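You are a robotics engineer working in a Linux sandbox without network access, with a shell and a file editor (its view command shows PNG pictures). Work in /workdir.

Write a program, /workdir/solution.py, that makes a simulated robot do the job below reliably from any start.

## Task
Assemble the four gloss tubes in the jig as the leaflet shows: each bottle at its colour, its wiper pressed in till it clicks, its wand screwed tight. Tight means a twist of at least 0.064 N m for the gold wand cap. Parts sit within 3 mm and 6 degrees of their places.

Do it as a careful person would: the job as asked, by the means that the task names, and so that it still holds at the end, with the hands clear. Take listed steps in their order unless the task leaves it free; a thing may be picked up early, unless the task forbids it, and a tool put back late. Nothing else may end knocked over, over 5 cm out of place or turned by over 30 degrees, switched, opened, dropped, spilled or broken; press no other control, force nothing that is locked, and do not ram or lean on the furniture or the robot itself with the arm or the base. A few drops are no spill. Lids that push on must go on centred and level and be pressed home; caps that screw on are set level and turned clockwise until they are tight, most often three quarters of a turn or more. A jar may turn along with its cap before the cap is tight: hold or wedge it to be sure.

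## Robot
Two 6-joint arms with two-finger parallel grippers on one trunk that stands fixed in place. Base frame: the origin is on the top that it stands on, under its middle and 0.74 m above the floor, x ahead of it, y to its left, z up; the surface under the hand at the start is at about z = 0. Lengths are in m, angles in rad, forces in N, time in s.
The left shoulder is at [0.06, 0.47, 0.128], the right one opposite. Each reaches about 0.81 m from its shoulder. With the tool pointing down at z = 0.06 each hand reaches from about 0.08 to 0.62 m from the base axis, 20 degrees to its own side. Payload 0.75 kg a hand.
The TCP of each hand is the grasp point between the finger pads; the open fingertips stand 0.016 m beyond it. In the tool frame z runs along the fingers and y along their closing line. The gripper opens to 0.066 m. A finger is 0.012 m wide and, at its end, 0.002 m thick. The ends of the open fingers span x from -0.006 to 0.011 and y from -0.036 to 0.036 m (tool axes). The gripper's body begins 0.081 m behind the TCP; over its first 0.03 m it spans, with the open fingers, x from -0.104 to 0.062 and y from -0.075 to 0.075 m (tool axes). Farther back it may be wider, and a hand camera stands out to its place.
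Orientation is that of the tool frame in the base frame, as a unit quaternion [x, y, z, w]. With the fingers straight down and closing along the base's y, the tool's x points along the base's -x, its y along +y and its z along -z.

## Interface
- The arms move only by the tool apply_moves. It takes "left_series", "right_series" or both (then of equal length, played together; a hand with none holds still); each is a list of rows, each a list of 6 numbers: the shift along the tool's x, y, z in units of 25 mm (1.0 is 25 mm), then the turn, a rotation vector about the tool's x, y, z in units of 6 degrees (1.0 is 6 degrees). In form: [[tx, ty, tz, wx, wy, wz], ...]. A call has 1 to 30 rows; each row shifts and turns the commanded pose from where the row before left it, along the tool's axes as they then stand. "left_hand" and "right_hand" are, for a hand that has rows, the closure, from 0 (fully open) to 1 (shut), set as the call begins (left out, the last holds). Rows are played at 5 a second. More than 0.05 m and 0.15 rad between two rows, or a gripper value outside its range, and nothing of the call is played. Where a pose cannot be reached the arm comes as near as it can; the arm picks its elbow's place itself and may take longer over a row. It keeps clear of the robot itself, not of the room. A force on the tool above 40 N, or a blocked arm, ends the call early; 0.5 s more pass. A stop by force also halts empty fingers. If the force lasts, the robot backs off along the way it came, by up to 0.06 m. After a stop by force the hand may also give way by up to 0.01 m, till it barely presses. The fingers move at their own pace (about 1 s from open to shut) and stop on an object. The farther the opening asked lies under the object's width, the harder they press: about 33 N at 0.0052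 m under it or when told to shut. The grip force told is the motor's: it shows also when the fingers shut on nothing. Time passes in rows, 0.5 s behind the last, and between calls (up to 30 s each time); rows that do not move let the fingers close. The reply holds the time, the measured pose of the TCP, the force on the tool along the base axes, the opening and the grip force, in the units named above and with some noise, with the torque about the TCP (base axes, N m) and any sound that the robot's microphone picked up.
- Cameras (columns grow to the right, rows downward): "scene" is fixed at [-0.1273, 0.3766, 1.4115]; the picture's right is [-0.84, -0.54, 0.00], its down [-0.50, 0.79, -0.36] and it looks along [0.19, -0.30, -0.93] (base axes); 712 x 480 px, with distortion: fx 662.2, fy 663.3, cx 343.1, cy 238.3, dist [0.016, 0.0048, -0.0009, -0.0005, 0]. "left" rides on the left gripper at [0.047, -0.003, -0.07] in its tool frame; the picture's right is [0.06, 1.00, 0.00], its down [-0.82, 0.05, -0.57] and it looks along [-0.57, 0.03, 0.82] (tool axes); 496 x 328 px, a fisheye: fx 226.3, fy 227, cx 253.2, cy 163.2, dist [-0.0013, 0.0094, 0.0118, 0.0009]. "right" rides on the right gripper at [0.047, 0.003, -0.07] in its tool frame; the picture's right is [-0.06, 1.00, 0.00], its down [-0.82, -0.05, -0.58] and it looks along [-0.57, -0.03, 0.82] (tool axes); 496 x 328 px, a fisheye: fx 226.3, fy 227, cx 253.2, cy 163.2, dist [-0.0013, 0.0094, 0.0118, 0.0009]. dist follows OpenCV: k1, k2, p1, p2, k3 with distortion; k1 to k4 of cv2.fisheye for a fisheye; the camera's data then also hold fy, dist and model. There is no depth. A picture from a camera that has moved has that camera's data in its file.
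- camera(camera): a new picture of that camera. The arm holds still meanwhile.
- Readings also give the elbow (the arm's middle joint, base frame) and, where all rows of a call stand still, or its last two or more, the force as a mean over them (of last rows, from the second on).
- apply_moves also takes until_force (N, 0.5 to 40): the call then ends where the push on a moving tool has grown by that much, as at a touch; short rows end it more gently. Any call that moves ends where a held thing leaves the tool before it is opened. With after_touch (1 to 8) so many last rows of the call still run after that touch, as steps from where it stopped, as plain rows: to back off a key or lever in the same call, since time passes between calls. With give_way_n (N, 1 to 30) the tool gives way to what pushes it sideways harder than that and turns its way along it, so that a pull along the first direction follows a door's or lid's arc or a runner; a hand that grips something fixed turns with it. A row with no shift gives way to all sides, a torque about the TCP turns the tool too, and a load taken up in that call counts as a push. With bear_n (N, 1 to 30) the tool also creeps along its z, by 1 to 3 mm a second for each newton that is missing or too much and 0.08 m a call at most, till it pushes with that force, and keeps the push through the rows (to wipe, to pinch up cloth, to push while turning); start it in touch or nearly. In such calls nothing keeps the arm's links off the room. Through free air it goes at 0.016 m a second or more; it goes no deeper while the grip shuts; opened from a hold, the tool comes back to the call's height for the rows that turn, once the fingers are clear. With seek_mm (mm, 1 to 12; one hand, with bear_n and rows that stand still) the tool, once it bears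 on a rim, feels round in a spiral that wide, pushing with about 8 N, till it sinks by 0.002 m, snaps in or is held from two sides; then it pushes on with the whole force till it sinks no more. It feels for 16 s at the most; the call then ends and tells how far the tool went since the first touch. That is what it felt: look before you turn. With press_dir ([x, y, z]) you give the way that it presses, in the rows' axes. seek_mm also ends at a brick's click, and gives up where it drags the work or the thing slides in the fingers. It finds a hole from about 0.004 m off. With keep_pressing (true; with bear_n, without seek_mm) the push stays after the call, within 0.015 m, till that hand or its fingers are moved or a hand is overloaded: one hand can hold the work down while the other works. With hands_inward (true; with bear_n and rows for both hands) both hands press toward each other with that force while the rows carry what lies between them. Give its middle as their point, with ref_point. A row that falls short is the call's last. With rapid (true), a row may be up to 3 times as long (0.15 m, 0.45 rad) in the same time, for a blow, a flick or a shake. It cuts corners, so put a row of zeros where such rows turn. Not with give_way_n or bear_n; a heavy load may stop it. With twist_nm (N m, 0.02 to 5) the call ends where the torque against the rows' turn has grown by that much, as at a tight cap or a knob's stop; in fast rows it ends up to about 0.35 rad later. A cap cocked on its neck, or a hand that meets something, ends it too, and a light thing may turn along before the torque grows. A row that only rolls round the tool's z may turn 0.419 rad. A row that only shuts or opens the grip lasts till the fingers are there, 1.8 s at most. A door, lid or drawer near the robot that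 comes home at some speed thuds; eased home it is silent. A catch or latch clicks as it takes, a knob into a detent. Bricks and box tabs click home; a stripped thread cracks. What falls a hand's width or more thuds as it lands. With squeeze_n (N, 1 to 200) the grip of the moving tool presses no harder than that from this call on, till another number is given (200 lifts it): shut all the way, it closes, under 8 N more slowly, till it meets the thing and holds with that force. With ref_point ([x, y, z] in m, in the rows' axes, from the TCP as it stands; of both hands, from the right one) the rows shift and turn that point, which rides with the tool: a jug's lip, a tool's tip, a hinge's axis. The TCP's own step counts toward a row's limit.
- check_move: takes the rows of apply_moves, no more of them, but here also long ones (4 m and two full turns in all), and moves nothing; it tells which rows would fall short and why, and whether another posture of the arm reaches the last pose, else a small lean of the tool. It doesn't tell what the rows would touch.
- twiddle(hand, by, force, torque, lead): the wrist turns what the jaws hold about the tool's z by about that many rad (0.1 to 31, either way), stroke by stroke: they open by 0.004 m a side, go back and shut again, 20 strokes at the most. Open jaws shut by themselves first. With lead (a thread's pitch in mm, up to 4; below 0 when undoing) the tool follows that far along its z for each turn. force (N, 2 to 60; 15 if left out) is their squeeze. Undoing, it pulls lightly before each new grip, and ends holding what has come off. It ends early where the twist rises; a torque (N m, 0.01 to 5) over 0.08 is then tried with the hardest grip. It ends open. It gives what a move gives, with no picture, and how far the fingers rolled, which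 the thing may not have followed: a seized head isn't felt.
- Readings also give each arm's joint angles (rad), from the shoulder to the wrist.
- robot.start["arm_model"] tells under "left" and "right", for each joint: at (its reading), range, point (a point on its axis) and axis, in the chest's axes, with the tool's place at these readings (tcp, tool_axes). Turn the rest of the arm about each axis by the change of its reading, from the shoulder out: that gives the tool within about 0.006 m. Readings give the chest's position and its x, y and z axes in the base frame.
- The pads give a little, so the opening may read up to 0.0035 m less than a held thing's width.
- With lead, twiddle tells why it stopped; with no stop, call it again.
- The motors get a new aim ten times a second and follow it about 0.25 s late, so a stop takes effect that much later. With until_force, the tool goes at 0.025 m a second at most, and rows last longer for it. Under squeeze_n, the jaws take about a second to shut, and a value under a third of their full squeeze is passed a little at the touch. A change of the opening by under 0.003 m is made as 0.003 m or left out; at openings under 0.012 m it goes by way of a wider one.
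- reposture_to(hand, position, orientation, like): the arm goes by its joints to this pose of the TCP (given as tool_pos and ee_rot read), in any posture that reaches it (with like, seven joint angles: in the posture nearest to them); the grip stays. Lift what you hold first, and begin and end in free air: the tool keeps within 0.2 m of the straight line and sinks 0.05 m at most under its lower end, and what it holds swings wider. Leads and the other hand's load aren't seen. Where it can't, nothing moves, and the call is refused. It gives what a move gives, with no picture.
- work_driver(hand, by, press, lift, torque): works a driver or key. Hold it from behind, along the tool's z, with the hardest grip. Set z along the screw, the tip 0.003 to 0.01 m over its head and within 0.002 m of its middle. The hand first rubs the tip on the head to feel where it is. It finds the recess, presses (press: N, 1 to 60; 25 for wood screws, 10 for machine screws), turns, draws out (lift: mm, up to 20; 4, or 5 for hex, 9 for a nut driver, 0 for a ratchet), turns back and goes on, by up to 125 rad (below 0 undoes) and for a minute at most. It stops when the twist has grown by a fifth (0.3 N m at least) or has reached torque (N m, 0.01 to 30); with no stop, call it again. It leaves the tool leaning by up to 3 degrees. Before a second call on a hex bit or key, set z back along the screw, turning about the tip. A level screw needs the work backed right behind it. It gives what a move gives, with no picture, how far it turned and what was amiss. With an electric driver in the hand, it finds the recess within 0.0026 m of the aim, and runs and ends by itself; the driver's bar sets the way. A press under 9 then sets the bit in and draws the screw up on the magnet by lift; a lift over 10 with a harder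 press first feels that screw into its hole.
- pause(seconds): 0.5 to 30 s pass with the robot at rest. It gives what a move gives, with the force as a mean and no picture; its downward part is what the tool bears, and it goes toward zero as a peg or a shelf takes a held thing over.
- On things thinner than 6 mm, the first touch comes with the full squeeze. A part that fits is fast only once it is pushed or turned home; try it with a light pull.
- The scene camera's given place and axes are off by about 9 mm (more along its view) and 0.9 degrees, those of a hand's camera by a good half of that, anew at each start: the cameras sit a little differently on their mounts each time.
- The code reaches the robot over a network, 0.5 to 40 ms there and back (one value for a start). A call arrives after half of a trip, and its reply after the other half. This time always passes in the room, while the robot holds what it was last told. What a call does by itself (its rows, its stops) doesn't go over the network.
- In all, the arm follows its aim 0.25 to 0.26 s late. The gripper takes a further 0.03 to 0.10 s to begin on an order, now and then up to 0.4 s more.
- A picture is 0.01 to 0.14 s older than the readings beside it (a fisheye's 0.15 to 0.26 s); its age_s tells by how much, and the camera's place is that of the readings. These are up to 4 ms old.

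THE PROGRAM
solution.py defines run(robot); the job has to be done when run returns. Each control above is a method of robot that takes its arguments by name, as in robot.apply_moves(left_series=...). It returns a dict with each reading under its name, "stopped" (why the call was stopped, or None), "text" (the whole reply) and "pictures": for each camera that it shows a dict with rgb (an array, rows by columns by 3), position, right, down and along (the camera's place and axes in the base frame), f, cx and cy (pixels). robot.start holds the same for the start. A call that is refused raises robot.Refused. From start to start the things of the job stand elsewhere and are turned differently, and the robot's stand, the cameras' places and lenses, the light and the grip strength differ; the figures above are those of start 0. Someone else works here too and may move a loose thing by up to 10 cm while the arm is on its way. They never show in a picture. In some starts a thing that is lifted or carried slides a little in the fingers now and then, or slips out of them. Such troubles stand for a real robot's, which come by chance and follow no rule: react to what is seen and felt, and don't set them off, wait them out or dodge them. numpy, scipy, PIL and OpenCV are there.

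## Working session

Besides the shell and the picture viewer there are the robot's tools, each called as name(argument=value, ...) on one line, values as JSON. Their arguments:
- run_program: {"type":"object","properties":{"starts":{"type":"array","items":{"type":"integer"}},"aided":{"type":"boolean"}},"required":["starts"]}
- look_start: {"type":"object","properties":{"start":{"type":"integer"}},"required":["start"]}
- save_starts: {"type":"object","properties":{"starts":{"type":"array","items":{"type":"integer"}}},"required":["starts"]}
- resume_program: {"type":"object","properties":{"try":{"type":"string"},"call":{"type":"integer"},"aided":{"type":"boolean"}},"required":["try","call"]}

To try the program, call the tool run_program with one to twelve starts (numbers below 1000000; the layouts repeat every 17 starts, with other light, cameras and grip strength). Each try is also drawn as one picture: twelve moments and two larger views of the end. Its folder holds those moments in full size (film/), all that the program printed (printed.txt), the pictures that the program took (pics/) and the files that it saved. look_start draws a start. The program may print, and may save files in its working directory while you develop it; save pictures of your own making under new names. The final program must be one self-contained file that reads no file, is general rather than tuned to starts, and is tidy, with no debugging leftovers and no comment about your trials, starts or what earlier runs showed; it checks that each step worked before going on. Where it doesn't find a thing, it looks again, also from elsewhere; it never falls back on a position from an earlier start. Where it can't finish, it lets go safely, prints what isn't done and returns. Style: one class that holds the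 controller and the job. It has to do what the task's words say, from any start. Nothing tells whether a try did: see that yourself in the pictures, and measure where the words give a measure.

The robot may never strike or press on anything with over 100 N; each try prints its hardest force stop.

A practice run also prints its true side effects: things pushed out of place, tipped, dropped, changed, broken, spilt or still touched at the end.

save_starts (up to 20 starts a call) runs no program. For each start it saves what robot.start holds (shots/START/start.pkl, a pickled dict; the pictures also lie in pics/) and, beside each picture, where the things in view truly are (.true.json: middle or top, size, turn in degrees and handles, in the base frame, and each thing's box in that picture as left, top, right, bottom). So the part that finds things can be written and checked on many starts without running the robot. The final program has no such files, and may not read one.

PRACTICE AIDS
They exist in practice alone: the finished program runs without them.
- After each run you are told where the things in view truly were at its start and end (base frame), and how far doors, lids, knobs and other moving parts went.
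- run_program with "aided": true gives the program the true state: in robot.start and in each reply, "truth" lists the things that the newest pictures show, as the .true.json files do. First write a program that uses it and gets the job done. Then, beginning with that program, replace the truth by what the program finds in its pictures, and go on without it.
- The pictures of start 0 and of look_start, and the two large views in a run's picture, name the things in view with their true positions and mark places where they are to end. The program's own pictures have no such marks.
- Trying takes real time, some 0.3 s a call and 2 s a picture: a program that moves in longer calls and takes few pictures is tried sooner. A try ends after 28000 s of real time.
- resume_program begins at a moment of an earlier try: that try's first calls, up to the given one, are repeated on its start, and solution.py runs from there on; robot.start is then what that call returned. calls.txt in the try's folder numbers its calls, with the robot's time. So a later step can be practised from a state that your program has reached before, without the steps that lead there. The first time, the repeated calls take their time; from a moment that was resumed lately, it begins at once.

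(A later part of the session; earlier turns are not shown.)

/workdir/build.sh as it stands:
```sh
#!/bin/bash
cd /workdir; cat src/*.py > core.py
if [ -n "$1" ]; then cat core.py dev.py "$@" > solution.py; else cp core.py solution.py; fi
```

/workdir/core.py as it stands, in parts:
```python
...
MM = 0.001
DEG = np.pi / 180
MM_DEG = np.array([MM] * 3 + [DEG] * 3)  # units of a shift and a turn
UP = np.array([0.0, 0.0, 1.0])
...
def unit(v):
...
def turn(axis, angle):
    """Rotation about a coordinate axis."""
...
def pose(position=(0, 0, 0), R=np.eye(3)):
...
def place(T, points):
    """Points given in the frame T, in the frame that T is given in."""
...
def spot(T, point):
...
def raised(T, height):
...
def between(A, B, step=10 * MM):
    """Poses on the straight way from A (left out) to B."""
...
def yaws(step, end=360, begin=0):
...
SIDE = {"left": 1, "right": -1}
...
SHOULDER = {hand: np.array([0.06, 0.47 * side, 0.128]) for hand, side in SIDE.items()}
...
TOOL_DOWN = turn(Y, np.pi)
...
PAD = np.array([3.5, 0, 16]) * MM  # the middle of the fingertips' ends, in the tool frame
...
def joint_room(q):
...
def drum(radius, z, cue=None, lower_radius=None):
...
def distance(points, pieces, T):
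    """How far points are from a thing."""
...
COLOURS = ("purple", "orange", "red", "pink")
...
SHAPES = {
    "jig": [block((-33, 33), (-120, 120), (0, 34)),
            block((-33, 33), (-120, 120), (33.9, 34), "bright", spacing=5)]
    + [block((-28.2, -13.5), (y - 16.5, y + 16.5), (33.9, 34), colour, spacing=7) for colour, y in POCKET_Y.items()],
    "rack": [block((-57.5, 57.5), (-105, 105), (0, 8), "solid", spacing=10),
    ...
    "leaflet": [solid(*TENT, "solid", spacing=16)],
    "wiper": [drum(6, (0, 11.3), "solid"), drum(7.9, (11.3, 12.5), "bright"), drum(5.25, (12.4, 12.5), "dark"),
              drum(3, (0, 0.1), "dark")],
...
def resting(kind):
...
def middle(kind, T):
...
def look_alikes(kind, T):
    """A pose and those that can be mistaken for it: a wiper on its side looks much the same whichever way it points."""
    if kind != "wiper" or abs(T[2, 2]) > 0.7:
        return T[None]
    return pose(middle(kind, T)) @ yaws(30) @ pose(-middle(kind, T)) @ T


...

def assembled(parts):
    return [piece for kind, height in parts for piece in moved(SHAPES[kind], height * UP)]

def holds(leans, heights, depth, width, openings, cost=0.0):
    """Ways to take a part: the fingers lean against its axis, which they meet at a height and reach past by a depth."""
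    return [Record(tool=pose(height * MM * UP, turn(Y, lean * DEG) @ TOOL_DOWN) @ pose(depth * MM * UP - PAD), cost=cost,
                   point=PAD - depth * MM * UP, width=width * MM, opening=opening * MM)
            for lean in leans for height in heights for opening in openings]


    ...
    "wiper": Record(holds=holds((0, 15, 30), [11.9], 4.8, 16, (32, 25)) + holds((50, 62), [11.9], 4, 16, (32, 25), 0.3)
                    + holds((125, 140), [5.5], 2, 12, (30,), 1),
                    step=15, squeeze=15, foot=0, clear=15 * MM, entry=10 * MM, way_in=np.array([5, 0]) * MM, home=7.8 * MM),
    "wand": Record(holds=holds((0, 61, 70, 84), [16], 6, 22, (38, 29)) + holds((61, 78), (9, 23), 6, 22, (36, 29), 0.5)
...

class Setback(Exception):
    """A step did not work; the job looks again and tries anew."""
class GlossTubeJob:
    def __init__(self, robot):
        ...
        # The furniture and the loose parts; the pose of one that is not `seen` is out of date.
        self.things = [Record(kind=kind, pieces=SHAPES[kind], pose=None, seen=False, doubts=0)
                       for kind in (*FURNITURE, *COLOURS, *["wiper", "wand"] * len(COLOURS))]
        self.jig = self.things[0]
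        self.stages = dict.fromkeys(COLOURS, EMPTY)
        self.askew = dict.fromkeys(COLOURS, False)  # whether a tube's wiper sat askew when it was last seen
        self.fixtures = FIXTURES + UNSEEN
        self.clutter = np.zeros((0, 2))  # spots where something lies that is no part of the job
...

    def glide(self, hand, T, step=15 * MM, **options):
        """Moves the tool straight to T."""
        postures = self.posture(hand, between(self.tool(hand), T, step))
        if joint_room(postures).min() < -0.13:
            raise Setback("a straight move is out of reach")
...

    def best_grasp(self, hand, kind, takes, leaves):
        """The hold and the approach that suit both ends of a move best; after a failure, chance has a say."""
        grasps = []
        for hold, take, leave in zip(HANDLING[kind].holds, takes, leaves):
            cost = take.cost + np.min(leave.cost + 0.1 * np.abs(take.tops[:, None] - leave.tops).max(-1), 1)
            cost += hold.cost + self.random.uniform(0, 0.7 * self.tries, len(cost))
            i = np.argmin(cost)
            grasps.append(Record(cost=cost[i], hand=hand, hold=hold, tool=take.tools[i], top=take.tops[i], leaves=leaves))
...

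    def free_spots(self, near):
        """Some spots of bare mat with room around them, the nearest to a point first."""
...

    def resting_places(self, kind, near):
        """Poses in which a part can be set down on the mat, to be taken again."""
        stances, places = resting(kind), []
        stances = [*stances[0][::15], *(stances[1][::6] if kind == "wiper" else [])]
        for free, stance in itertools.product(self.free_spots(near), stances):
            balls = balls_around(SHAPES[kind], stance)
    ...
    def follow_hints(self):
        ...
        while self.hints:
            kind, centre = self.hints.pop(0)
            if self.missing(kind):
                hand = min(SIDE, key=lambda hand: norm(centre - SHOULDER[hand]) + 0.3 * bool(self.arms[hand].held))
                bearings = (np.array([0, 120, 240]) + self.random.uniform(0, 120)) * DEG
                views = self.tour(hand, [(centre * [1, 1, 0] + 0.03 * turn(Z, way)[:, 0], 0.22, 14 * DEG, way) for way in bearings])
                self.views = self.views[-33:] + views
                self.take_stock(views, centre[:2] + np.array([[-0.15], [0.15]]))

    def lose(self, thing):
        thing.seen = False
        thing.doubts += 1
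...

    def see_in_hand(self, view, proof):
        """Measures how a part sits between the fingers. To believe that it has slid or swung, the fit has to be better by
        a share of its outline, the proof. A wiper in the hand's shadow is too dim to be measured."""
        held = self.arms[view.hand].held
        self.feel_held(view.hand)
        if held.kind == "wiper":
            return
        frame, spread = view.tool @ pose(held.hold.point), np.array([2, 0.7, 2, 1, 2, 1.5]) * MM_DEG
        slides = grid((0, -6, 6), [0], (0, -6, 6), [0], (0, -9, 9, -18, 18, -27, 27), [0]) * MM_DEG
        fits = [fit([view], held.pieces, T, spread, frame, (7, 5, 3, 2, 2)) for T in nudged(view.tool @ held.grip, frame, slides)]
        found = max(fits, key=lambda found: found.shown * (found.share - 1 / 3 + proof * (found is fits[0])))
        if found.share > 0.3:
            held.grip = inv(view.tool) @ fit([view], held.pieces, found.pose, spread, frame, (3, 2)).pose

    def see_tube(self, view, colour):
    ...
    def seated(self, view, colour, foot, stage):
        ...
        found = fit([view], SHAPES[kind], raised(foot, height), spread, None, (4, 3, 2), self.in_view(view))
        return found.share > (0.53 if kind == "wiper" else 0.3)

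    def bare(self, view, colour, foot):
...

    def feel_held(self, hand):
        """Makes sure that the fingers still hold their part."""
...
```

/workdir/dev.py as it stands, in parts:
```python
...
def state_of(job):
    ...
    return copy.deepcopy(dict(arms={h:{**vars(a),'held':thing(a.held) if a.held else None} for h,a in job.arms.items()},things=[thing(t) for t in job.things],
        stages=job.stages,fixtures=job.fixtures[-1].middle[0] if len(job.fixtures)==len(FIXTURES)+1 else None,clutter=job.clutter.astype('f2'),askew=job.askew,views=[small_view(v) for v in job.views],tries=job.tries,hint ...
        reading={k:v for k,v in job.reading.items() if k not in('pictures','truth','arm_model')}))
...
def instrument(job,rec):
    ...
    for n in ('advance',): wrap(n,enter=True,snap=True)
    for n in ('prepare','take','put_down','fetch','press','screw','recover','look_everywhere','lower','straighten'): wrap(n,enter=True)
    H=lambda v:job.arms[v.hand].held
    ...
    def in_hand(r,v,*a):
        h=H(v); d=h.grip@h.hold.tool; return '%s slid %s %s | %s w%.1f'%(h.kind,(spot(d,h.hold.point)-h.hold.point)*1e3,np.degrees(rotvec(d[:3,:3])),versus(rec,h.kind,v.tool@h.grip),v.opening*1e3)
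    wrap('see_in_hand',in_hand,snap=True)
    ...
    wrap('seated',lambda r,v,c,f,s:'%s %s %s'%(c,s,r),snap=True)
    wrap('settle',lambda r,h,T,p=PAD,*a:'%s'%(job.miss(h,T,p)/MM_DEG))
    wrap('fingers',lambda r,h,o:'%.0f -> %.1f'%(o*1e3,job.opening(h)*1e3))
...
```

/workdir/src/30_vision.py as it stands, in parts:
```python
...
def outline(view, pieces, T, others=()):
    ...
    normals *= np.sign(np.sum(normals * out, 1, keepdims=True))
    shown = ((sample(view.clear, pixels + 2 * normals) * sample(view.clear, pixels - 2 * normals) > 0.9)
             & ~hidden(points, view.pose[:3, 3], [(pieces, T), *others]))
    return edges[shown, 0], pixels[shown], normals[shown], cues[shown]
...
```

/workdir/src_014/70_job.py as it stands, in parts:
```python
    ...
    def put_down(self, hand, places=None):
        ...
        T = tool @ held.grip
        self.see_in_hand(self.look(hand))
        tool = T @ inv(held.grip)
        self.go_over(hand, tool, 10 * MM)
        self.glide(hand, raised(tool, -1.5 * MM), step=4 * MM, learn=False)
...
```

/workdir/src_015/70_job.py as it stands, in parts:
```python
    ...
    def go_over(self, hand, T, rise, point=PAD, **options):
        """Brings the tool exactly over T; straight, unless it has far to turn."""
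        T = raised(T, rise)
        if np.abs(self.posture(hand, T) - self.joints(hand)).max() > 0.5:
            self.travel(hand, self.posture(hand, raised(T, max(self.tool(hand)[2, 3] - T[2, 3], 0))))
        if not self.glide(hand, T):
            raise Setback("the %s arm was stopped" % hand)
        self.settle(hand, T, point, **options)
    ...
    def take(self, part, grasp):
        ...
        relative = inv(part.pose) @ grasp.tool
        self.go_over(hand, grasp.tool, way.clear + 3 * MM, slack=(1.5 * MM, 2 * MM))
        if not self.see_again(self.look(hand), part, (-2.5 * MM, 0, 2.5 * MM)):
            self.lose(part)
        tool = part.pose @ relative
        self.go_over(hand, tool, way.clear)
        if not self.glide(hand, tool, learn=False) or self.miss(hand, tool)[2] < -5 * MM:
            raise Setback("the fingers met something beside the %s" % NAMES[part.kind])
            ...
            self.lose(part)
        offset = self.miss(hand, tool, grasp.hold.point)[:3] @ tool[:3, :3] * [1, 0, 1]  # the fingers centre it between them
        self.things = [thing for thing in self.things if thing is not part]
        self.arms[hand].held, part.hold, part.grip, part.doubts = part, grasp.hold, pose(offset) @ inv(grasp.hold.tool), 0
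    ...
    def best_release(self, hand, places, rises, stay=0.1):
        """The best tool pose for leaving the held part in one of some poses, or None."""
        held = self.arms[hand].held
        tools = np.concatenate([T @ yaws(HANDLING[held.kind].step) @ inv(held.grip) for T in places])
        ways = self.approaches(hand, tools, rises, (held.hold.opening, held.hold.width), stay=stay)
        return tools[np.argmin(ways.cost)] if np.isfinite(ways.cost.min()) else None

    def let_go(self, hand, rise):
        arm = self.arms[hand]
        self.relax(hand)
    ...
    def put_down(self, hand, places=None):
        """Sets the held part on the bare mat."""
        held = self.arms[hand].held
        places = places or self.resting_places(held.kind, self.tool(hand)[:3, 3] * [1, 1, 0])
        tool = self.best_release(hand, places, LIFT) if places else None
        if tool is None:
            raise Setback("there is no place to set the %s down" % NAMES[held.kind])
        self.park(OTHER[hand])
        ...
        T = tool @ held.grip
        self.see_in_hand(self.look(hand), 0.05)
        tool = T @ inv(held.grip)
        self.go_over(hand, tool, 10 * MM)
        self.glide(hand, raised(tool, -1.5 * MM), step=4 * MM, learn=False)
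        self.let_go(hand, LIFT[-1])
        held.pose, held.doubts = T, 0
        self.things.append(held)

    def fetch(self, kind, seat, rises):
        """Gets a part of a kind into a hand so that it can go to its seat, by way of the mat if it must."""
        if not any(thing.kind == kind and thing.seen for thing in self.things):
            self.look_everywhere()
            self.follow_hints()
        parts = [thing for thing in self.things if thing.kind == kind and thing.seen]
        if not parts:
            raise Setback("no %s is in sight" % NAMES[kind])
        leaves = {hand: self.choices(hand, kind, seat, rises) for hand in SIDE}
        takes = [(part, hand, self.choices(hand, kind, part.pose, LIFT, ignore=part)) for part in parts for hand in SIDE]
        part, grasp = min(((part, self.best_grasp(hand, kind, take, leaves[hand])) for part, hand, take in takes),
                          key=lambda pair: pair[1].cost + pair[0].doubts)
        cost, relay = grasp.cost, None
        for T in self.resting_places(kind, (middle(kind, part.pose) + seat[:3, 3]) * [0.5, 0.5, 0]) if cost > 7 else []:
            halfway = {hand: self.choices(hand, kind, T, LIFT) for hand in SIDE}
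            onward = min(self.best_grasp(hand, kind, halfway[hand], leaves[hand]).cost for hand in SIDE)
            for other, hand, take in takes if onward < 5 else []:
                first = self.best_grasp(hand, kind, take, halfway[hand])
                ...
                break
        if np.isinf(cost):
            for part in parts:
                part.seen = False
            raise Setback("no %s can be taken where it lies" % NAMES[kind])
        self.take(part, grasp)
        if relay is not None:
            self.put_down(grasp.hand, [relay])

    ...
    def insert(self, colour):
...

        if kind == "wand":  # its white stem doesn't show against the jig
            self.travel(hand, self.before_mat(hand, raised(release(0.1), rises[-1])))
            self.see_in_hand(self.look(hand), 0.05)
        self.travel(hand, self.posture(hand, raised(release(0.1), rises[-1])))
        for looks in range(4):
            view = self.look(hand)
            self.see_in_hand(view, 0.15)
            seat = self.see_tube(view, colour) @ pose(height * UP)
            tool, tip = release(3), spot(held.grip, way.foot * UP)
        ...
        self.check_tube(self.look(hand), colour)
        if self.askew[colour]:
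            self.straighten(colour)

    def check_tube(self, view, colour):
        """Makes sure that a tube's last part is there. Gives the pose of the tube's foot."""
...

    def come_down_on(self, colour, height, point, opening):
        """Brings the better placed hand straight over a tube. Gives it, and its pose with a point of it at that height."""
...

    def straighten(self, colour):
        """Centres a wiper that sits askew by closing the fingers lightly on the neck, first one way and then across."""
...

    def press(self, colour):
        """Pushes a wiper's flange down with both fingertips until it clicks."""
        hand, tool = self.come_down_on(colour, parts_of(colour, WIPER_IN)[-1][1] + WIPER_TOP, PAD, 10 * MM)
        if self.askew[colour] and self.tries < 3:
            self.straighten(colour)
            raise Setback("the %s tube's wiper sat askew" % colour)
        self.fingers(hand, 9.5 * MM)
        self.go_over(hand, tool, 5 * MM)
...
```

View /workdir/viz/y9.png

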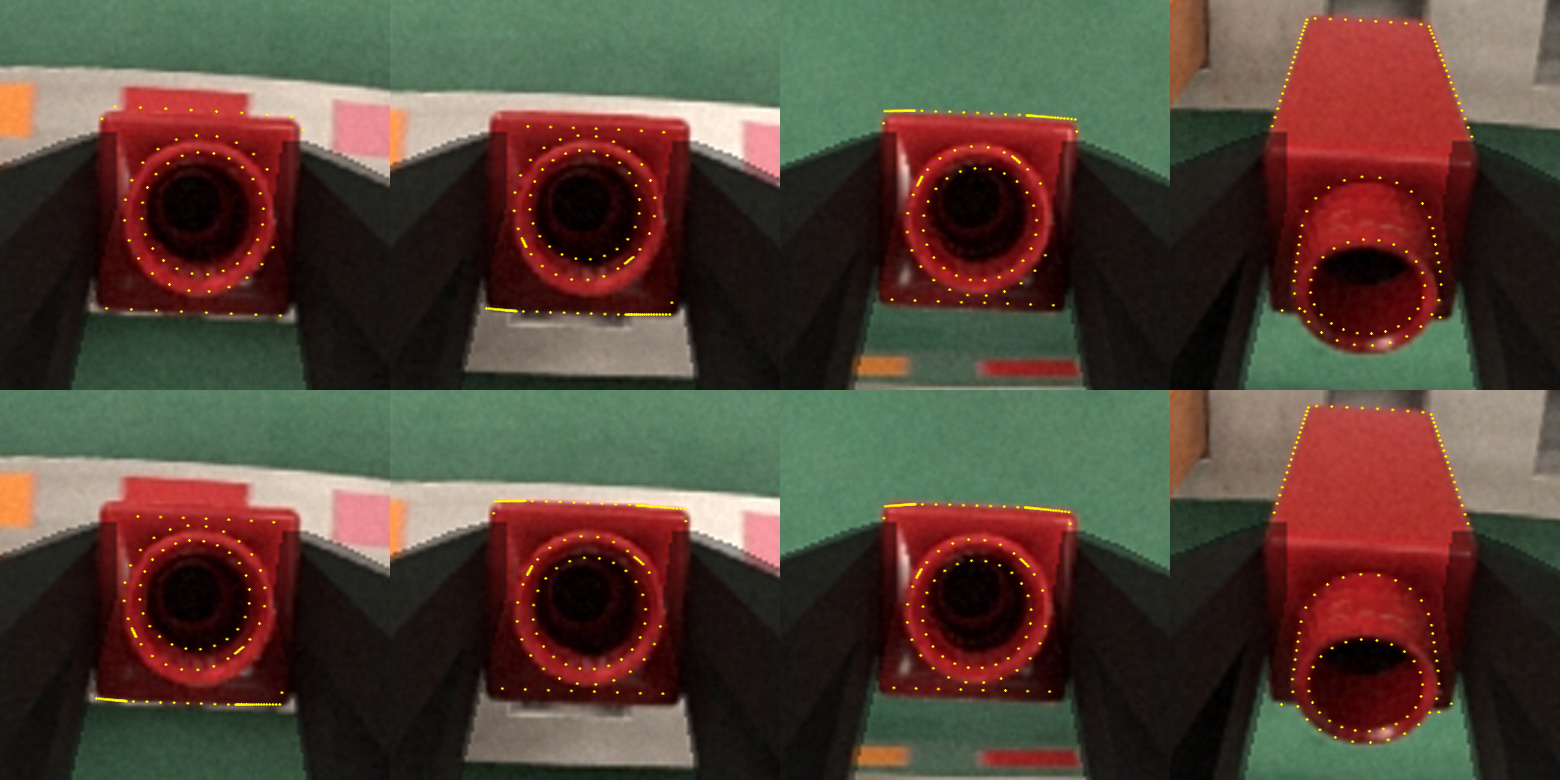

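```bash
cd /workdir && ./lg.sh 015_start9 505 560 170 | grep -v "!! \(fetch\|advance\)\|push\|fingers"; echo ...;  ./lg.sh 015_start9 645 760 150 | grep -v "!! \(fetch\|advance\)\|fingers" | awk '/push/{printf "%s ", $0=gensub(/.*push (True|False) \[([^]]*)\].*/,"[\\2]",1); next}{print}'
```

```text
 509 693 176 see_again wand True err [ 1.2 -0.2 0.2] tilt 89/90 sh 0.82/148 last 0.80/148 n9
 517 700 176 put_down right
 520 704 176 see_in_hand wand slid [-1.1 0. -2. ] [ 0. -0.1 0.4] | err [2.4 0.3 1.5] tilt 90/91 w20.8 sh 0.89/119 last 0.89/119 n64
 528 714 177 fetch wand
 528 714 183 take wand@[260. -12. 11.] left a70 h16 o38 lean20 side0 c2.8
 532 727 183 see_again wand True err [ 2.8 -0.6 0.1] tilt 90/90 sh 0.92/148 last 0.92/148 n9
 538 734 184 see_again wand True err [ 3. -0.9 0.3] tilt 90/90 sh 0.91/144 last 0.90/144 n9
 550 748 186 see_in_hand wand slid [ 0.4 0.1 -0.9] [-0.1 -0.3 -0.2] | err [ 2.5 0.5 -0.7] tilt 0/0 w20.8 sh 0.78/56 last 0.74/109 n64
 553 751 187 see_in_hand wand slid [ 0.6 -0.1 0.2] [-0.1 -6.1 -0.2] | err [ 4.3 1.6 -0.4] tilt 6/0 w20.8 sh 0.77/58 last 0.63/115 n64
 553 751 188 see_tube purple err [ 3. -0.1 -0.3] tilt 0/0 yaw -0.1 sh 0.69/238 last 0.61/120 n10
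 553 751 188 recover
 553 751 188 advance purple
 553 751 188 put_down left
 556 760 190 see_in_hand wand slid [ 0.2 0. -0.8] [-0. -0. -0.] | err [ 2.6 -0.9 0.8] tilt 84/84 w20.8 sh 0.95/110 last 0.95/110 n64
...
[-0.4 -0.6 -0.2]  655 896 223 see_in_hand wand slid [-1.9 -0.1 -0.6] [0. 3.4 0.4] | err [ 2.2 0.2 -0.4] tilt 3/4 w20.8 sh 0.86/105 last 0.85/105 n64
 658 900 225 see_in_hand wand slid [-1.8 0. -0.5] [0.1 1.9 0.5] | err [ 2.6 0.9 -0.3] tilt 2/0 w20.8 sh 0.68/56 last 0.47/107 n64
 658 900 226 see_tube orange err [3.2 0.3 0.3] tilt 0/0 yaw 0.0 sh 0.69/260 last 0.58/122 n10
 662 904 227 see_in_hand wand slid [-1.9 0.6 -0.7] [-0.6 1.7 -3.4] | err [ 1.7 3.4 -0.5] tilt 4/2 w20.8 sh 0.71/57 last 0.48/107 n64
 662 904 228 see_tube orange err [ 2.8 0.3 -1.3] tilt 0/0 yaw -0.2 sh 0.64/193 last 0.54/114 n10
 665 908 229 see_in_hand wand slid [-1.8 1. -0.4] [-0.6 0.9 -3.7] | err [ 1.4 3.6 -0.8] tilt 1/5 w20.8 sh 0.77/45 last 0.44/106 n64
 665 908 230 see_tube orange err [ 2.9 0.1 -0.3] tilt 0/0 yaw 0.0 sh 0.68/163 last 0.59/113 n10
 665 908 230 lower left
[-2. 0.8 -4.4] [ 0.8 1.4 -0.6] [-1.2 1.1 -0.9] [ -2.5 3. -11.3] [-0.5 1.4 -4.3] [-0.5 -0.2 -1.6] [-1.5 0.1 -0.9] [ -2.5 2. -11.3] [-0.8 0.1 -4. ] [-1.6 -0. -0.3] [-0.9 -0. -0.2] [ -1.7 3.4 -11. ] [ 0.1 2.8 -4.2]  705 944 230 recover
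 706 945 230 advance orange
 706 945 230 put_down left
 709 952 232 see_in_hand wand slid [-1.8 -0. -1.1] [0. 3.6 0.5] | err [ 2.8 -0.6 0.9] tilt 87/87 w20.8 sh 0.94/103 last 0.94/103 n64
[-0.2 -0.1 -2.3]  714 959 232 fetch wand
 714 959 237 take wand@[260. 148. 11.] left a61 h16 o29 lean29 side0 c2.6
 717 967 238 see_again wand True err [ 3.1 -0.1 0.5] tilt 90/90 sh 0.85/146 last 0.85/146 n9
 720 971 240 see_again wand True err [ 3.2 -1.4 -0.3] tilt 90/90 sh 0.89/142 last 0.87/142 n9
[ 0.2 0.7 -1.2]  729 984 242 see_in_hand wand slid [ 0.7 -0.1 -0.7] [-0.1 1.1 -0.3] | err [ 2.7 0.5 -0.9] tilt 1/1 w20.8 sh 0.91/99 last 0.88/100 n64
 732 988 243 see_in_hand wand slid [ 0.7 0.3 -0.7] [-0.8 1. -3.3] | err [ 0.9 1.7 -0.7] tilt 3/0 w20.8 sh 0.68/51 last 0.45/101 n64
 732 988 244 see_tube orange err [ 2.9 0.4 -0.4] tilt 0/0 yaw -0.0 sh 0.66/244 last 0.60/124 n10
 736 992 245 see_in_hand wand slid [0.5 0.8 0.6] [-0.9 3.3 -3.5] | err [-0.9 0.5 -1.6] tilt 3/3 w20.8 sh 0.67/57 last 0.53/94 n64
 736 992 246 see_tube orange err [ 2.9 0.8 -0.8] tilt 0/0 yaw 0.1 sh 0.63/178 last 0.53/116 n10
 739 996 247 see_in_hand wand slid [0.6 1.2 1.8] [-1. 6. -3.6] | err [-2.1 -0.6 -2.7] tilt 2/5 w20.8 sh 0.57/48 last 0.50/91 n64
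 739 996 248 see_tube orange err [ 2.9 0.3 -0.7] tilt 0/0 yaw 0.2 sh 0.59/182 last 0.48/118 n10
 742 1000 249 see_in_hand wand slid [0.5 0.7 1.6] [-0.2 3.1 -0.4] | err [ 0. -1.3 -2.5] tilt 5/7 w20.8 sh 0.53/83 last 0.36/98 n64
 742 1000 250 see_tube orange err [ 2.7 0.2 -0.9] tilt 0/0 yaw 0.1 sh 0.61/169 last 0.48/104 n10
 743 1003 251 lower left
[-1.3 1. -3.8] [-0.3 1. 1. ] [0.1 0.5 1.4] [-0.7 1.2 0.9] [-0.8 1.8 1.4] [-0.1 1.1 0.9] [-0.3 0.3 0.2]  759 1017 252 see_tube orange err [ 2.2 -0. -1.3] tilt 0/0 yaw -0.1 sh 0.80/232 last 0.74/111 n10
 759 1017 252 seated orange 4 True sh 0.78/80 last 0.78/80 n1
 759 1017 252 advance red
 759 1017 252 fetch wand
 759 1017 258 take wand@[ 262. -295. 11.] right a90 h-10 o13 lean0 side0 c4.2
```

```bash
cd /workdir && python - <<'E'
from ed import sub
# --- world
sub('w','''    "wiper": [drum(6, (0, 11.3), "solid"), drum(7.9, (11.3, 12.5), "bright"), drum(5.25, (12.4, 12.5), "dark"),''',
        '''    "wiper": [drum(6, (0, 11.3), "white"), drum(7.9, (11.3, 12.5), "white"), drum(5.25, (12.4, 12.5), "dark"),''')
sub('w','''    """A pose and those that can be mistaken for it: a wiper on its side looks much the same whichever way it points."""
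    if kind != "wiper" or abs(T[2, 2]) > 0.7:
        return T[None]
    return pose(middle(kind, T)) @ yaws(30) @ pose(-middle(kind, T)) @ T
''','''    """A pose and those that can be mistaken for it: a standing bottle or a lying wiper looks much the same when turned."""
    turns = yaws(360)
    if kind in COLOURS and T[2, 2] > 0.7:
        turns = yaws(30, 90)
    elif kind == "wiper" and abs(T[2, 2]) < 0.4:
        turns = yaws(30)
    return pose(middle(kind, T)) @ turns @ pose(-middle(kind, T)) @ T
''')
sub('w','''def holds(leans, heights, depth, width, openings, cost=0.0):
    """Ways to take a part: the fingers lean against its axis, which they meet at a height and reach past by a depth."""
    return [Record(tool=pose(height * MM * UP, turn(Y, lean * DEG) @ TOOL_DOWN) @ pose(depth * MM * UP - PAD), cost=cost,
                   point=PAD - depth * MM * UP, width=width * MM, opening=opening * MM)
            for lean in leans for height in heights for opening in openings]
''','''def wiper_in_neck(tilt):
    """The poses over a bottle's foot of a wiper that has caught in the neck at a tilt, in all its turns."""
    centre = (69.25 + 9 * np.sin(tilt * DEG)) * MM * UP
    return yaws(30 if tilt else 360) @ pose(centre, turn(Y, tilt * DEG)) @ pose(-WIPER_TOP / 2 * UP)


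def holds(leans, heights, depth, width, openings, cost=0.0, rolls=(0,)):
    """Ways to take a part: the fingers lean against its axis, which they meet at a height and reach past by a depth."""
    return [Record(tool=pose(height * MM * UP, turn(Y, lean * DEG) @ TOOL_DOWN @ turn(Z, roll * DEG)) @ pose(depth * MM * UP - PAD),
                   point=PAD - depth * MM * UP, width=width * MM, opening=opening * MM, cost=cost)
            for lean, height, opening, roll in itertools.product(leans, heights, openings, rolls)]
''')
sub('w','''                    + holds((125, 140), [5.5], 2, 12, (30,), 1),
''','''                    + holds((125, 140), [5.5], 2, 12, (30, 23), 1) + holds((160, 180), [5], 2, 12, [23], 3)
                    + holds([80], [6], 3, 13.7, [23], 5, rolls=range(0, 360, 45)),
''')
# --- vision
sub('v','''    shown = ((sample(view.clear, pixels + 2 * normals) * sample(view.clear, pixels - 2 * normals) > 0.9)
             & ~hidden(points, view.pose[:3, 3], [(pieces, T), *others]))''',
'''    end_on = np.abs(np.sum(edges[:, 1] * unit(sight[rim]), 1)) > 0.97
    shown = ((sample(view.clear, pixels + 2 * normals) * sample(view.clear, pixels - 2 * normals) > 0.9)
             & ~end_on & ~hidden(points, view.pose[:3, 3], [(pieces, T), *others]))''')
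# --- motion
sub('m','''        self.things = [Record(kind=kind, pieces=SHAPES[kind], pose=None, seen=False, doubts=0)
                       for kind in (*FURNITURE, *COLOURS, *["wiper", "wand"] * len(COLOURS))]
''','''        self.things = [new_thing(kind) for kind in (*FURNITURE, *COLOURS, *["wiper", "wand"] * len(COLOURS))]
''')
sub('m','''        self.askew = dict.fromkeys(COLOURS, False)  # whether a tube's wiper sat askew when it was last seen
''','')
sub('m','''class Setback(Exception):''','''def new_thing(kind, T=None, seen=False):
    return Record(kind=kind, pieces=SHAPES[kind], pose=T, seen=seen, doubts=0)


class Setback(Exception):''')
sub('m','''    def best_grasp(self, hand, kind, takes, leaves):
        """The hold and the approach that suit both ends of a move best; after a failure, chance has a say."""
        grasps = []
        for hold, take, leave in zip(HANDLING[kind].holds, takes, leaves):
            cost = take.cost + np.min(leave.cost + 0.1 * np.abs(take.tops[:, None] - leave.tops).max(-1), 1)
            cost += hold.cost + self.random.uniform(0, 0.7 * self.tries, len(cost))
''','''    def best_grasp(self, hand, kind, takes, leaves=()):
        """The hold and the approach that suit both ends of a move best; after a failure, chance has a say."""
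        grasps = []
        for hold, take, leave in itertools.zip_longest(HANDLING[kind].holds, takes, leaves):
            cost = take.cost + hold.cost + self.random.uniform(0, 0.7 * self.tries, len(take.cost))
            if leave:
                cost += np.min(leave.cost + 0.1 * np.abs(take.tops[:, None] - leave.tops).max(-1), 1)
''')
sub('m','''    def free_spots(self, near):''','''    def sidestep(self, hand, tool, rises, opening, ignore):
        """A small shift that gives the fingers more room on their way down to a pose."""
        shifts = np.vstack([0 * UP, 7 * MM * yaws(45)[:, :3, 0]])
        q = self.posture(hand, raised((pose(shifts) @ tool)[:, None], rises))
        gaps = self.clearance(hand, q.reshape(-1, 6), opening, ignore).reshape(len(shifts), -1).min(1)
        return pose(shifts[np.argmax(np.minimum(gaps, 8 * MM) - 0.3 * norm(shifts, axis=1) - (joint_room(q).min(1) < -0.05))])

    def free_spots(self, near):''')
sub('m','''    def resting_places(self, kind, near):
        """Poses in which a part can be set down on the mat, to be taken again."""
        stances, places = resting(kind), []
        stances = [*stances[0][::15], *(stances[1][::6] if kind == "wiper" else [])]
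''','''    def resting_places(self, kind, near, stances=None):
        """Poses in which a part can be set down on the mat, to be taken again."""
        ways, places = resting(kind), []
        if stances is None:
            stances = [*ways[0][::15], *(ways[1][::6] if kind == "wiper" else [])]
''')
# --- seeing
sub('s','''    def see_in_hand(self, view, proof):
        """Measures how a part sits between the fingers. To believe that it has slid or swung, the fit has to be better by
        a share of its outline, the proof. A wiper in the hand's shadow is too dim to be measured."""
        held = self.arms[view.hand].held
        self.feel_held(view.hand)
        if held.kind == "wiper":
            return
''','''    def see_in_hand(self, view, least=0.4):
        """Measures how a part sits between the fingers, if at least a share of its outline is found. Gives that share."""
        held = self.arms[view.hand].held
        self.feel_held(view.hand)
''')
sub('s','''        found = max(fits, key=lambda found: found.shown * (found.share - 1 / 3 + proof * (found is fits[0])))
        if found.share > 0.3:
            held.grip = inv(view.tool) @ fit([view], held.pieces, found.pose, spread, frame, (3, 2)).pose
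''','''        found = max(fits, key=lambda found: found.shown * (found.share - 1 / 3 + 0.08 * (found is fits[0])))
        if found.share > least:
            held.grip = inv(view.tool) @ fit([view], held.pieces, found.pose, spread, frame, (3, 2)).pose
        return found.share
''')
sub('s','''        return found.share > (0.53 if kind == "wiper" else 0.3)
''','''        return found.share > 0.3

    def see_wiper(self, view, foot):
        """How a wiper sits in a bottle's neck: straight, unless it clearly looks cocked."""
        others, spread = self.in_view(view), np.array([1.2, 1.2, 1, 6, 6, 6]) * MM_DEG
        fits = [fit([view], SHAPES["wiper"], T, spread, pose(middle("wiper", T)), (4, 3, 2), others)
                for tilt in (0, 28, 48, 70, 95) for T in foot @ wiper_in_neck(tilt)]
        return max(fits, key=lambda found: found.share + 0.06 * (found is fits[0]))
''')
E
grep -n "SHAPES\[kind\], pose=" src/*.py
```

```text
src/50_motion.py:14:    return Record(kind=kind, pieces=SHAPES[kind], pose=T, seen=seen, doubts=0)
src/70_job.py:197:            self.things.append(Record(kind=kind, pieces=SHAPES[kind], pose=foot, seen=False, doubts=0))
```

```bash
cd /workdir && python - <<'E'
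from ed import sub
sub('w','''def assembled(parts):''','''def next_part(colour, stage):
    return {EMPTY: colour, BOTTLE_IN: "wiper", WIPER_HOME: "wand"}.get(stage)


def assembled(parts):''')
sub('m','''    def glide(self, hand, T, step=15 * MM, **options):
        """Moves the tool straight to T."""
        postures = self.posture(hand, between(self.tool(hand), T, step))
''','''    def glide(self, hand, *poses, step=15 * MM, **options):
        """Moves the tool straight from pose to pose."""
        postures = self.posture(hand, np.vstack([between(A, B, step) for A, B in zip([self.tool(hand), *poses], poses)]))
''')
sub('s','''            kind, centre = self.hints.pop(0)
            if self.missing(kind):
                hand = min(SIDE, key=lambda hand: norm(centre - SHOULDER[hand]) + 0.3 * bool(self.arms[hand].held))
                bearings = (np.array([0, 120, 240]) + self.random.uniform(0, 120)) * DEG
''','''            kind, centre = self.hints.pop(0)
            hand = min(SIDE, key=lambda hand: norm(centre - SHOULDER[hand]) + 0.3 * bool(self.arms[hand].held))
            bearings = (np.array([0, 120, 240]) + self.random.uniform(0, 120)) * DEG
            for colour, stage in self.stages.items():  # it may have fallen into a tube
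                neck = spot(self.foot(colour), NECK_TOP * UP)
                if self.missing(kind) and next_part(colour, stage) == kind and norm((neck - centre)[:2]) < 40 * MM:
                    for view in self.tour(hand, [(neck, 0.14, 20 * DEG, bearings[0])]):
                        self.find_in_tube(view, colour, self.see_tube(view, colour))
            if self.missing(kind):
''')
sub('s','''    def feel_held(self, hand):''','''    def find_in_tube(self, view, colour, foot):
        """Looks for a missing part in the tube that needs it, and moves the tube on a stage if it is in its place."""
        stage = self.stages[colour]
        part = self.missing(next_part(colour, stage))[-1]
        if part.kind == "wiper":
            found = self.see_wiper(view, foot)
            there = found.share > 0.53 or not self.bare(view, colour, foot)
            if there and found.pose[2, 2] < np.cos(15 * DEG):
                part.pose, part.seen, there = found.pose, True, False
        else:
            there = self.seated(view, colour, foot, stage + 1)
        if there:
            self.things = [thing for thing in self.things if thing is not part]
            self.set_stage(colour, stage + 1)
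        return there

    def check_tube(self, view, colour):
        """Makes sure that the part last put into a tube is in its place. Gives the pose of the tube's foot."""
        foot, stage = self.see_tube(view, colour), self.stages[colour] - 1
        if next_part(colour, stage):
            part = new_thing(next_part(colour, stage), foot)
            self.things.append(part)
            self.set_stage(colour, stage)
            if not self.find_in_tube(view, colour, foot):
                if part.seen:
                    raise Setback("the %s tube's wiper has caught in the neck" % colour)
                self.lose(part)
        return foot

    def feel_held(self, hand):''')
import re
f='src/70_job.py'; t=open(f).read()
a=t.index('    def check_tube'); b=t.index('    def come_down_on'); t=t[:a]+t[b:]
a=t.index('    def straighten'); b=t.index('    def press'); t=t[:a]+t[b:]
open(f,'w').write(t)
sub('j','''        if self.askew[colour]:
            self.straighten(colour)

''','''
''')
sub('j','''        if self.askew[colour] and self.tries < 3:
            self.straighten(colour)
            raise Setback("the %s tube's wiper sat askew" % colour)
''','')
sub('j','''        """Brings the tool exactly over T; straight, unless it has far to turn."""
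        T = raised(T, rise)
        if np.abs(self.posture(hand, T) - self.joints(hand)).max() > 0.5:
            self.travel(hand, self.posture(hand, raised(T, max(self.tool(hand)[2, 3] - T[2, 3], 0))))
        if not self.glide(hand, T):
''','''        """Brings the tool exactly over T: first across, then down."""
        T = raised(T, rise)
        drop = max(self.tool(hand)[2, 3] - T[2, 3], 0)
        if np.abs(self.posture(hand, T) - self.joints(hand)).max() > 0.5:
            self.travel(hand, self.posture(hand, raised(T, drop)))
        if not self.glide(hand, *raised(T, [drop, 0] if drop > 25 * MM else [0])):
''')
sub('j','''        self.go_over(hand, grasp.tool, way.clear + 3 * MM, slack=(1.5 * MM, 2 * MM))
''','''        aside = self.sidestep(hand, grasp.tool, np.linspace(way.clear, LIFT[-1], 5), grasp.hold.opening, part)
        self.go_over(hand, aside @ grasp.tool, way.clear + 3 * MM, slack=(1.5 * MM, 2 * MM))
''')
sub('j','''        tool = part.pose @ relative
        self.go_over(hand, tool, way.clear)
''','''        caught = part.kind == "wiper" and middle(part.kind, part.pose)[2] > 79 * MM
        tool = raised(part.pose @ relative, 1.5 * MM * caught)  # the fingers must not take the bottle's neck along
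        self.go_over(hand, tool, way.clear)
''')
sub('j','''        offset = self.miss(hand, tool, grasp.hold.point)[:3] @ tool[:3, :3] * [1, 0, 1]  # the fingers centre it between them
''','''        offset = self.miss(hand, part.pose @ relative, grasp.hold.point)[:3] @ tool[:3, :3]
        offset[Y] = 0  # the fingers centre it between them
''')
sub('j','''        held = self.arms[hand].held
        tools = np.concatenate([T @ yaws(HANDLING[held.kind].step) @ inv(held.grip) for T in places])
        ways = self.approaches(hand, tools, rises, (held.hold.opening, held.hold.width), stay=stay)
        return tools[np.argmin(ways.cost)] if np.isfinite(ways.cost.min()) else None
''','''        held = self.arms[hand].held
        if not places:
            return None
        tools = np.concatenate([T @ yaws(HANDLING[held.kind].step) @ inv(held.grip) for T in places])
        ways = self.approaches(hand, tools, rises, (held.hold.opening, held.hold.width), stay=stay)
        return tools[np.argmin(ways.cost)] if np.isfinite(ways.cost.min()) else None
''')
sub('j','''        """Sets the held part on the bare mat."""
        held = self.arms[hand].held
        places = places or self.resting_places(held.kind, self.tool(hand)[:3, 3] * [1, 1, 0])
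        tool = self.best_release(hand, places, LIFT) if places else None
        if tool is None:
''','''        """Sets the held part on the bare mat: in a way that it can rest in, or else as it hangs."""
        held, near = self.arms[hand].held, self.tool(hand)[:3, 3] * [1, 1, 0]
        tool = self.best_release(hand, places or self.resting_places(held.kind, near), LIFT)
        steady = tool is not None
        if not steady:
            T = pose(R=TOOL_DOWN) @ held.grip
            lowest = min(place(T, piece.edges[:, 0])[:, 2].min() for piece in held.pieces)
            tool = self.best_release(hand, self.resting_places(held.kind, near, yaws(90) @ raised(T, -lowest)), LIFT)
        if tool is None:
''')
sub('j','''        self.see_in_hand(self.look(hand), 0.05)
        tool = T @ inv(held.grip)
''','''        self.see_in_hand(self.look(hand))
        tool = T @ inv(held.grip)
''')
sub('j','''        held.pose, held.doubts = T, 0
        self.things.append(held)
''','''        held.pose, held.doubts = T, 0
        self.things.append(held)
        if not steady:
            self.lose(held)

    def clear_out(self, parts):
        """Moves one of some parts that lie awkwardly, or else a part that hems them in, to the open mat."""
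        centres = np.array([middle(part.kind, part.pose) for part in parts])
        loose = [thing for thing in self.things
                 if thing.seen and thing.kind not in FURNITURE and distance(centres, thing.pieces, thing.pose).min() < 45 * MM]
        grasps = [(part, self.best_grasp(hand, part.kind, self.choices(hand, part.kind, part.pose, LIFT, ignore=part)))
                  for part in loose for hand in SIDE]
        part, grasp = min(grasps, key=lambda pair: pair[1].cost + pair[0].doubts + 6 * (pair[0].kind != parts[0].kind))
        if np.isinf(grasp.cost):
            for part in parts:
                part.seen = False
            raise Setback("no %s can be taken where it lies" % NAMES[parts[0].kind])
        self.take(part, grasp)
        self.put_down(grasp.hand)
''')
sub('j','''        leaves = {hand: self.choices(hand, kind, seat, rises) for hand in SIDE}
''','''        caught = next((part for part in parts if norm(middle(kind, part.pose) - seat[:3, 3]) < 20 * MM), None)
        parts = [caught] if caught else parts
        leaves = {hand: self.choices(hand, kind, seat, rises, ignore=caught) for hand in SIDE}
        if all(np.isinf(leave.cost).all() for hand in SIDE for leave in leaves[hand]):
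            raise Setback("no hand can bring a %s to its place" % NAMES[kind])
''')
sub('j','''        if np.isinf(cost):
            for part in parts:
                part.seen = False
            raise Setback("no %s can be taken where it lies" % NAMES[kind])
        self.take(part, grasp)
        if relay is not None:
''','''        if np.isinf(cost):
            self.clear_out(parts)
            return
        self.take(part, grasp)
        if relay is not None:
''')
sub('j','''        if kind == "wand":  # its white stem doesn't show against the jig
            self.travel(hand, self.before_mat(hand, raised(release(0.1), rises[-1])))
            self.see_in_hand(self.look(hand), 0.05)
''','''        self.travel(hand, self.before_mat(hand, raised(release(0.1), rises[-1])))
        share = self.see_in_hand(self.look(hand))
''')
sub('j','''            self.see_in_hand(view, 0.15)
''','''            self.see_in_hand(view, max(share - 0.1, 0.4))
''')
E
sed -i "s/,askew=job.askew//; s/,'straighten'): wrap/,'clear_out'): wrap/" dev.py
python - <<'E'
t=open('/workdir/dev.py').read()
t=t.replace("""    wrap('settle',""","""    wrap('see_wiper',lambda r,v,f:'sh %.2f %s'%(r.share,versus(rec,'wiper',r.pose)),snap=True)
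    wrap('settle',""").replace("h=H(v); d=h.grip@h.hold.tool; return '%s slid","h=H(v); d=h.grip@h.hold.tool; return '%.2f '%r+'%s slid")
open('/workdir/dev.py','w').write(t)
E
./build.sh; cat u5.py | head -50; ls t13.py v*.py w*.py x*.py >/dev/null; head -5 x1[0-2].py
```

```text
from u2 import *
np.set_printoptions(precision=0)
def desc(h,T): return '%s l%.0f s%.0f'%(h[0],np.degrees(np.arccos(-T[2,2])),np.degrees(np.arcsin(abs(T[2,1]))))
for s in map(int,sys.argv[1:]):
    job,views,T=setup(s); o=[]; t0=time.time()
    def take(part,g):
        job.things=[t for t in job.things if t is not part]; job.arms[g.hand].held=part; part.hold=g.hold; part.grip=inv(g.hold.tool)
        job.park(OTHER[g.hand]); job.travel(g.hand,g.top,g.hold.opening)
        o.append('%s a%.0f h%.0f o%.0f c%.1f'%(desc(g.hand,g.tool),np.degrees(np.arccos(-g.hold.tool[2,2])),spot(g.hold.tool,g.hold.point)[2]*1e3,g.hold.opening*1e3,g.cost) if g.cost>float(os.environ.get('C',3.5)) else '%s%.1f'%(g.hand[0],g.cost))
    def put(h,places):
        held=job.arms[h].held; held.pose=places[0]; job.things.append(held); job.arms[h].held=None; o.append('RELAY%s'%(places[0][:2,3]*1e3))
    job.take=take; job.put_down=put; import os
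    for stage in range(5):
        o.append('|')
        for c in COLOURS:
          try:
            if stage in(2,4):
                pt=PAD if stage==2 else np.zeros(3); tools=job.foot(c)@pose([0,0,.0755 if stage==2 else .099])@yaws(15)@pose(R=TOOL_DOWN)@pose(-pt)
                cs={h:job.approaches(h,tools,np.array([4,10,40])*MM,.01 if stage==2 else .037).cost.min() for h in SIDE}; h=min(cs,key=cs.get)
                if stage==4:
                    q=job.posture(h,tools[0]); Q=np.tile(q,(57,1)); Q[:,5]=np.arange(-2.8,2.81,.1); fr=job.clearance(h,Q,.037)>MM
                    if not fr.all(): o.append('free%d'%fr.sum())
                if cs[h]>1.5: o.append('%s%.1f'%(h[0],cs[h]))
            else:
                kind,height=parts_of(c,stage+1)[-1]; way=HANDLING[kind]; rises=np.linspace(way.way_in[-1]+7*MM,way.entry+45*MM,5); seat=raised(job.foot(c),height)
                for _ in range(3):
                    if not any(a.held for a in job.arms.values()): job.fetch(kind,seat,rises)
                h=[h for h in SIDE if job.arms[h].held][0]; tool=job.best_release(h,[seat],rises); job.travel(h,job.posture(h,raised(tool,rises[-1]))); job.arms[h].held=None
          except Setback as e: o.append('!!'+str(e)); [setattr(a,'held',None) for a in job.arms.values()]
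          job.set_stage(c,stage+1)
    print(s,*o,'%.0fs'%(time.time()-t0),flush=True)
==> x10.py <==
from rp import *
import os,sys
out=[]
for run in sorted(glob.glob('runs/01[34]_start*')):
    if not os.path.exists(run+'/log.pkl'): continue

==> x11.py <==
from rp import *
import sys,time
D=[d for d in pickle.load(open('viz/inhand.pkl','rb')) if d['kind']=='wiper']; rng=np.random.default_rng(0)
SH=[drum(6,(0,11.3),'solid',),drum(7.9,(11.3,12.5),'solid')]
for d in D:

==> x12.py <==
import core,numpy as np
from core import *
R0=GlossTubeJob.route
def route(s,hand,goal,opening):
    try: return R0(s,hand,goal,opening)
```

```bash
cd /workdir && cat > y10.py <<'E'
from rp import *
import core,sys,os,time
def shape(a,b): return [drum(6,(0,11.3),a),drum(7.9,(11.3,12.5),b),drum(5.25,(12.4,12.5),"dark"),drum(3,(0,0.1),"dark")]
for name in sys.argv[1:]:
    R=Run(name); c=R.calls('take_stock')[0]; job,_=R.at(c,'take_stock',views=True)
    job2,_=R.at(R.calls('advance')[0],'advance')
    tr={}
    for cc in sorted(R.files):
        if cc<=c:
            for t in R.truth(cc) or []:
                if 'wiper' in t['name']: tr[tuple(np.round(np.array(t['centre'])*200))]=np.array(t['centre'])
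    P=np.array(list(tr.values()))
    for t,u in zip(job.things,job2.things):
        if t.kind!='wiper': t.pose,t.seen=u.pose,u.seen
    w=job.missing('wiper')[0]; line=name
    for k,(tpl,pc) in dict(old=(shape('solid','bright'),)*2,mix=(shape('solid','bright'),shape('white','white')),new=(shape('white','white'),)*2).items():
        TEMPLATES['wiper']=tpl; w.pieces=pc
        F=job.search(job.views,w,AREA); best=np.zeros(len(P)); false=[]
        for f in F:
            cen=middle('wiper',f.pose); d=norm(P-cen,axis=1)
            if d.min()<.018: best[d.argmin()]=max(best[d.argmin()],f.worth)
            elif not any(distance(cen,o.pieces,o.pose)<3*MM for o in job.things if o.seen): false.append(f.worth)
        line+=' | %s true %s false %s'%(k,np.sort(best)[:2],np.array(false[:2]))
    print(line,flush=True)
E
export OMP_NUM_THREADS=1; (timeout 560 python y10.py 015_start{0,3,4,5,8} 014_start{1,2,6} > viz/a.txt 2>&1 &) ; timeout 560 python y10.py 015_start{9,11,12,15,16} 014_start{7,10,14} 013_start13; cat viz/a.txt
```

```text
015_start9 | old true [0.24 0.47] false [0.16 0.13] | mix true [0.28 0.44] false [0.15 0.13] | new true [0.25 0.44] false [0.14 0.12]
015_start11 | old true [0.24 0.37] false [0.14 0.14] | mix true [0.28 0.37] false [0.12 0.11] | new true [0.24 0.38] false [0.13 0.12]
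015_start12 | old true [0.25 0.36] false [0.15 0.13] | mix true [0.27 0.44] false [0.12 0.11] | new true [0.24 0.42] false [0.13 0.13]
015_start15 | old true [0.29 0.29] false [0.14 0.12] | mix true [0.29 0.33] false [0.12 0.12] | new true [0.29 0.3 ] false [0.13 0.13]
015_start16 | old true [0.34 0.42] false [0.16 0.15] | mix true [0.41 0.43] false [0.14 0.14] | new true [0.39 0.42] false [0.15 0.14]
014_start7 | old true [0.28 0.28] false [0.13 0.12] | mix true [0.28 0.3 ] false [0.12 0.11] | new true [0.28 0.3 ] false [0.22 0.15]
014_start10 | old true [0.37 0.46] false [0.14 0.12] | mix true [0.32 0.42] false [0.16 0.13] | new true [0.32 0.43] false [0.19 0.19]
014_start14 | old true [0.39 0.45] false [0.16 0.16] | mix true [0.31 0.44] false [0.14 0.13] | new true [0.33 0.45] false [0.16 0.14]
013_start13 | old true [0.3  0.32] false [0.14 0.12] | mix true [0.25 0.31] false [0.12 0.11] | new true [0.26 0.32] false [0.13 0.13]
015_start0 | old true [0.24 0.26] false [0.12 0.08] | mix true [0.24 0.26] false [0.14 0.07] | new true [0.25 0.26] false [0.18 0.15]
015_start3 | old true [0.27 0.37] false [0.13 0.13] | mix true [0.15 0.35] false [0.12 0.11] | new true [0.11 0.37] false [0.12 0.11]
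015_start4 | old true [0.37 0.4 ] false [0.17 0.16] | mix true [0.38 0.44] false [0.15 0.13] | new true [0.4  0.41] false [0.14 0.14]
015_start5 | old true [0.34 0.4 ] false [0.18 0.17] | mix true [0.41 0.47] false [0.11 0.11] | new true [0.42 0.48] false [0.12 0.11]
015_start8 | old true [0.29 0.4 ] false [0.13 0.13] | mix true [0.26 0.35] false [0.13 0.11] | new true [0.29 0.36] false [0.13 0.12]
014_start1 | old true [0.36 0.43] false [0.11 0.11] | mix true [0.36 0.43] false [0.12 0.11] | new true [0.37 0.44] false [0.13 0.13]
014_start2 | old true [0.3  0.34] false [0.15 0.15] | mix true [0.31 0.31] false [0.17 0.17] | new true [0.31 0.32] false [0.18 0.18]
014_start6 | old true [0.3  0.33] false [0.14 0.11] | mix true [0.33 0.4 ] false [0.14 0.11] | new true [0.29 0.36] false [0.15 0.13]
```

```bash
cd /workdir && python - <<'E'
from ed import sub
sub('v','''    cues.update(solid=1 - cues["mat"], bright=level, dark=4 - level, white=cues["plain"] + 0.6 * level)''',
'''    glare = np.clip(blur(rgb, 0.6).min(2) / 40 - 3.75, 0, 1)  # pixels this bright have lost their true tint
    cues.update(solid=1 - cues["mat"], bright=level, dark=4 - level, white=np.maximum(cues["plain"], glare) + 0.6 * level)''')
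E
./build.sh; export OMP_NUM_THREADS=1; (timeout 560 python y10.py 015_start{3,8} 014_start{2,10} > viz/a.txt 2>&1 &) ; timeout 560 python y10.py 015_start{0,11} 014_start{14,7} 013_start13; cat viz/a.txt
```

```text
015_start0 | old true [0.24 0.26] false [0.12 0.08] | mix true [0.24 0.26] false [0.14 0.07] | new true [0.26 0.26] false [0.18 0.15]
015_start11 | old true [0.24 0.37] false [0.14 0.14] | mix true [0.28 0.37] false [0.12 0.11] | new true [0.24 0.38] false [0.13 0.12]
014_start14 | old true [0.39 0.45] false [0.16 0.16] | mix true [0.31 0.44] false [0.14 0.13] | new true [0.33 0.45] false [0.17 0.14]
014_start7 | old true [0.28 0.28] false [0.13 0.12] | mix true [0.28 0.3 ] false [0.12 0.11] | new true [0.28 0.3 ] false [0.22 0.15]
013_start13 | old true [0.3  0.32] false [0.14 0.12] | mix true [0.24 0.31] false [0.13 0.12] | new true [0.25 0.32] false [0.14 0.13]
015_start3 | old true [0.27 0.37] false [0.13 0.13] | mix true [0.34 0.35] false [0.12 0.12] | new true [0.36 0.37] false [0.13 0.12]
015_start8 | old true [0.29 0.4 ] false [0.13 0.13] | mix true [0.26 0.35] false [0.13 0.11] | new true [0.29 0.36] false [0.13 0.12]
014_start2 | old true [0.3  0.34] false [0.15 0.15] | mix true [0.31 0.31] false [0.17 0.17] | new true [0.31 0.32] false [0.18 0.18]
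014_start10 | old true [0.37 0.46] false [0.14 0.12] | mix true [0.31 0.42] false [0.16 0.13] | new true [0.32 0.43] false [0.2  0.19]
```

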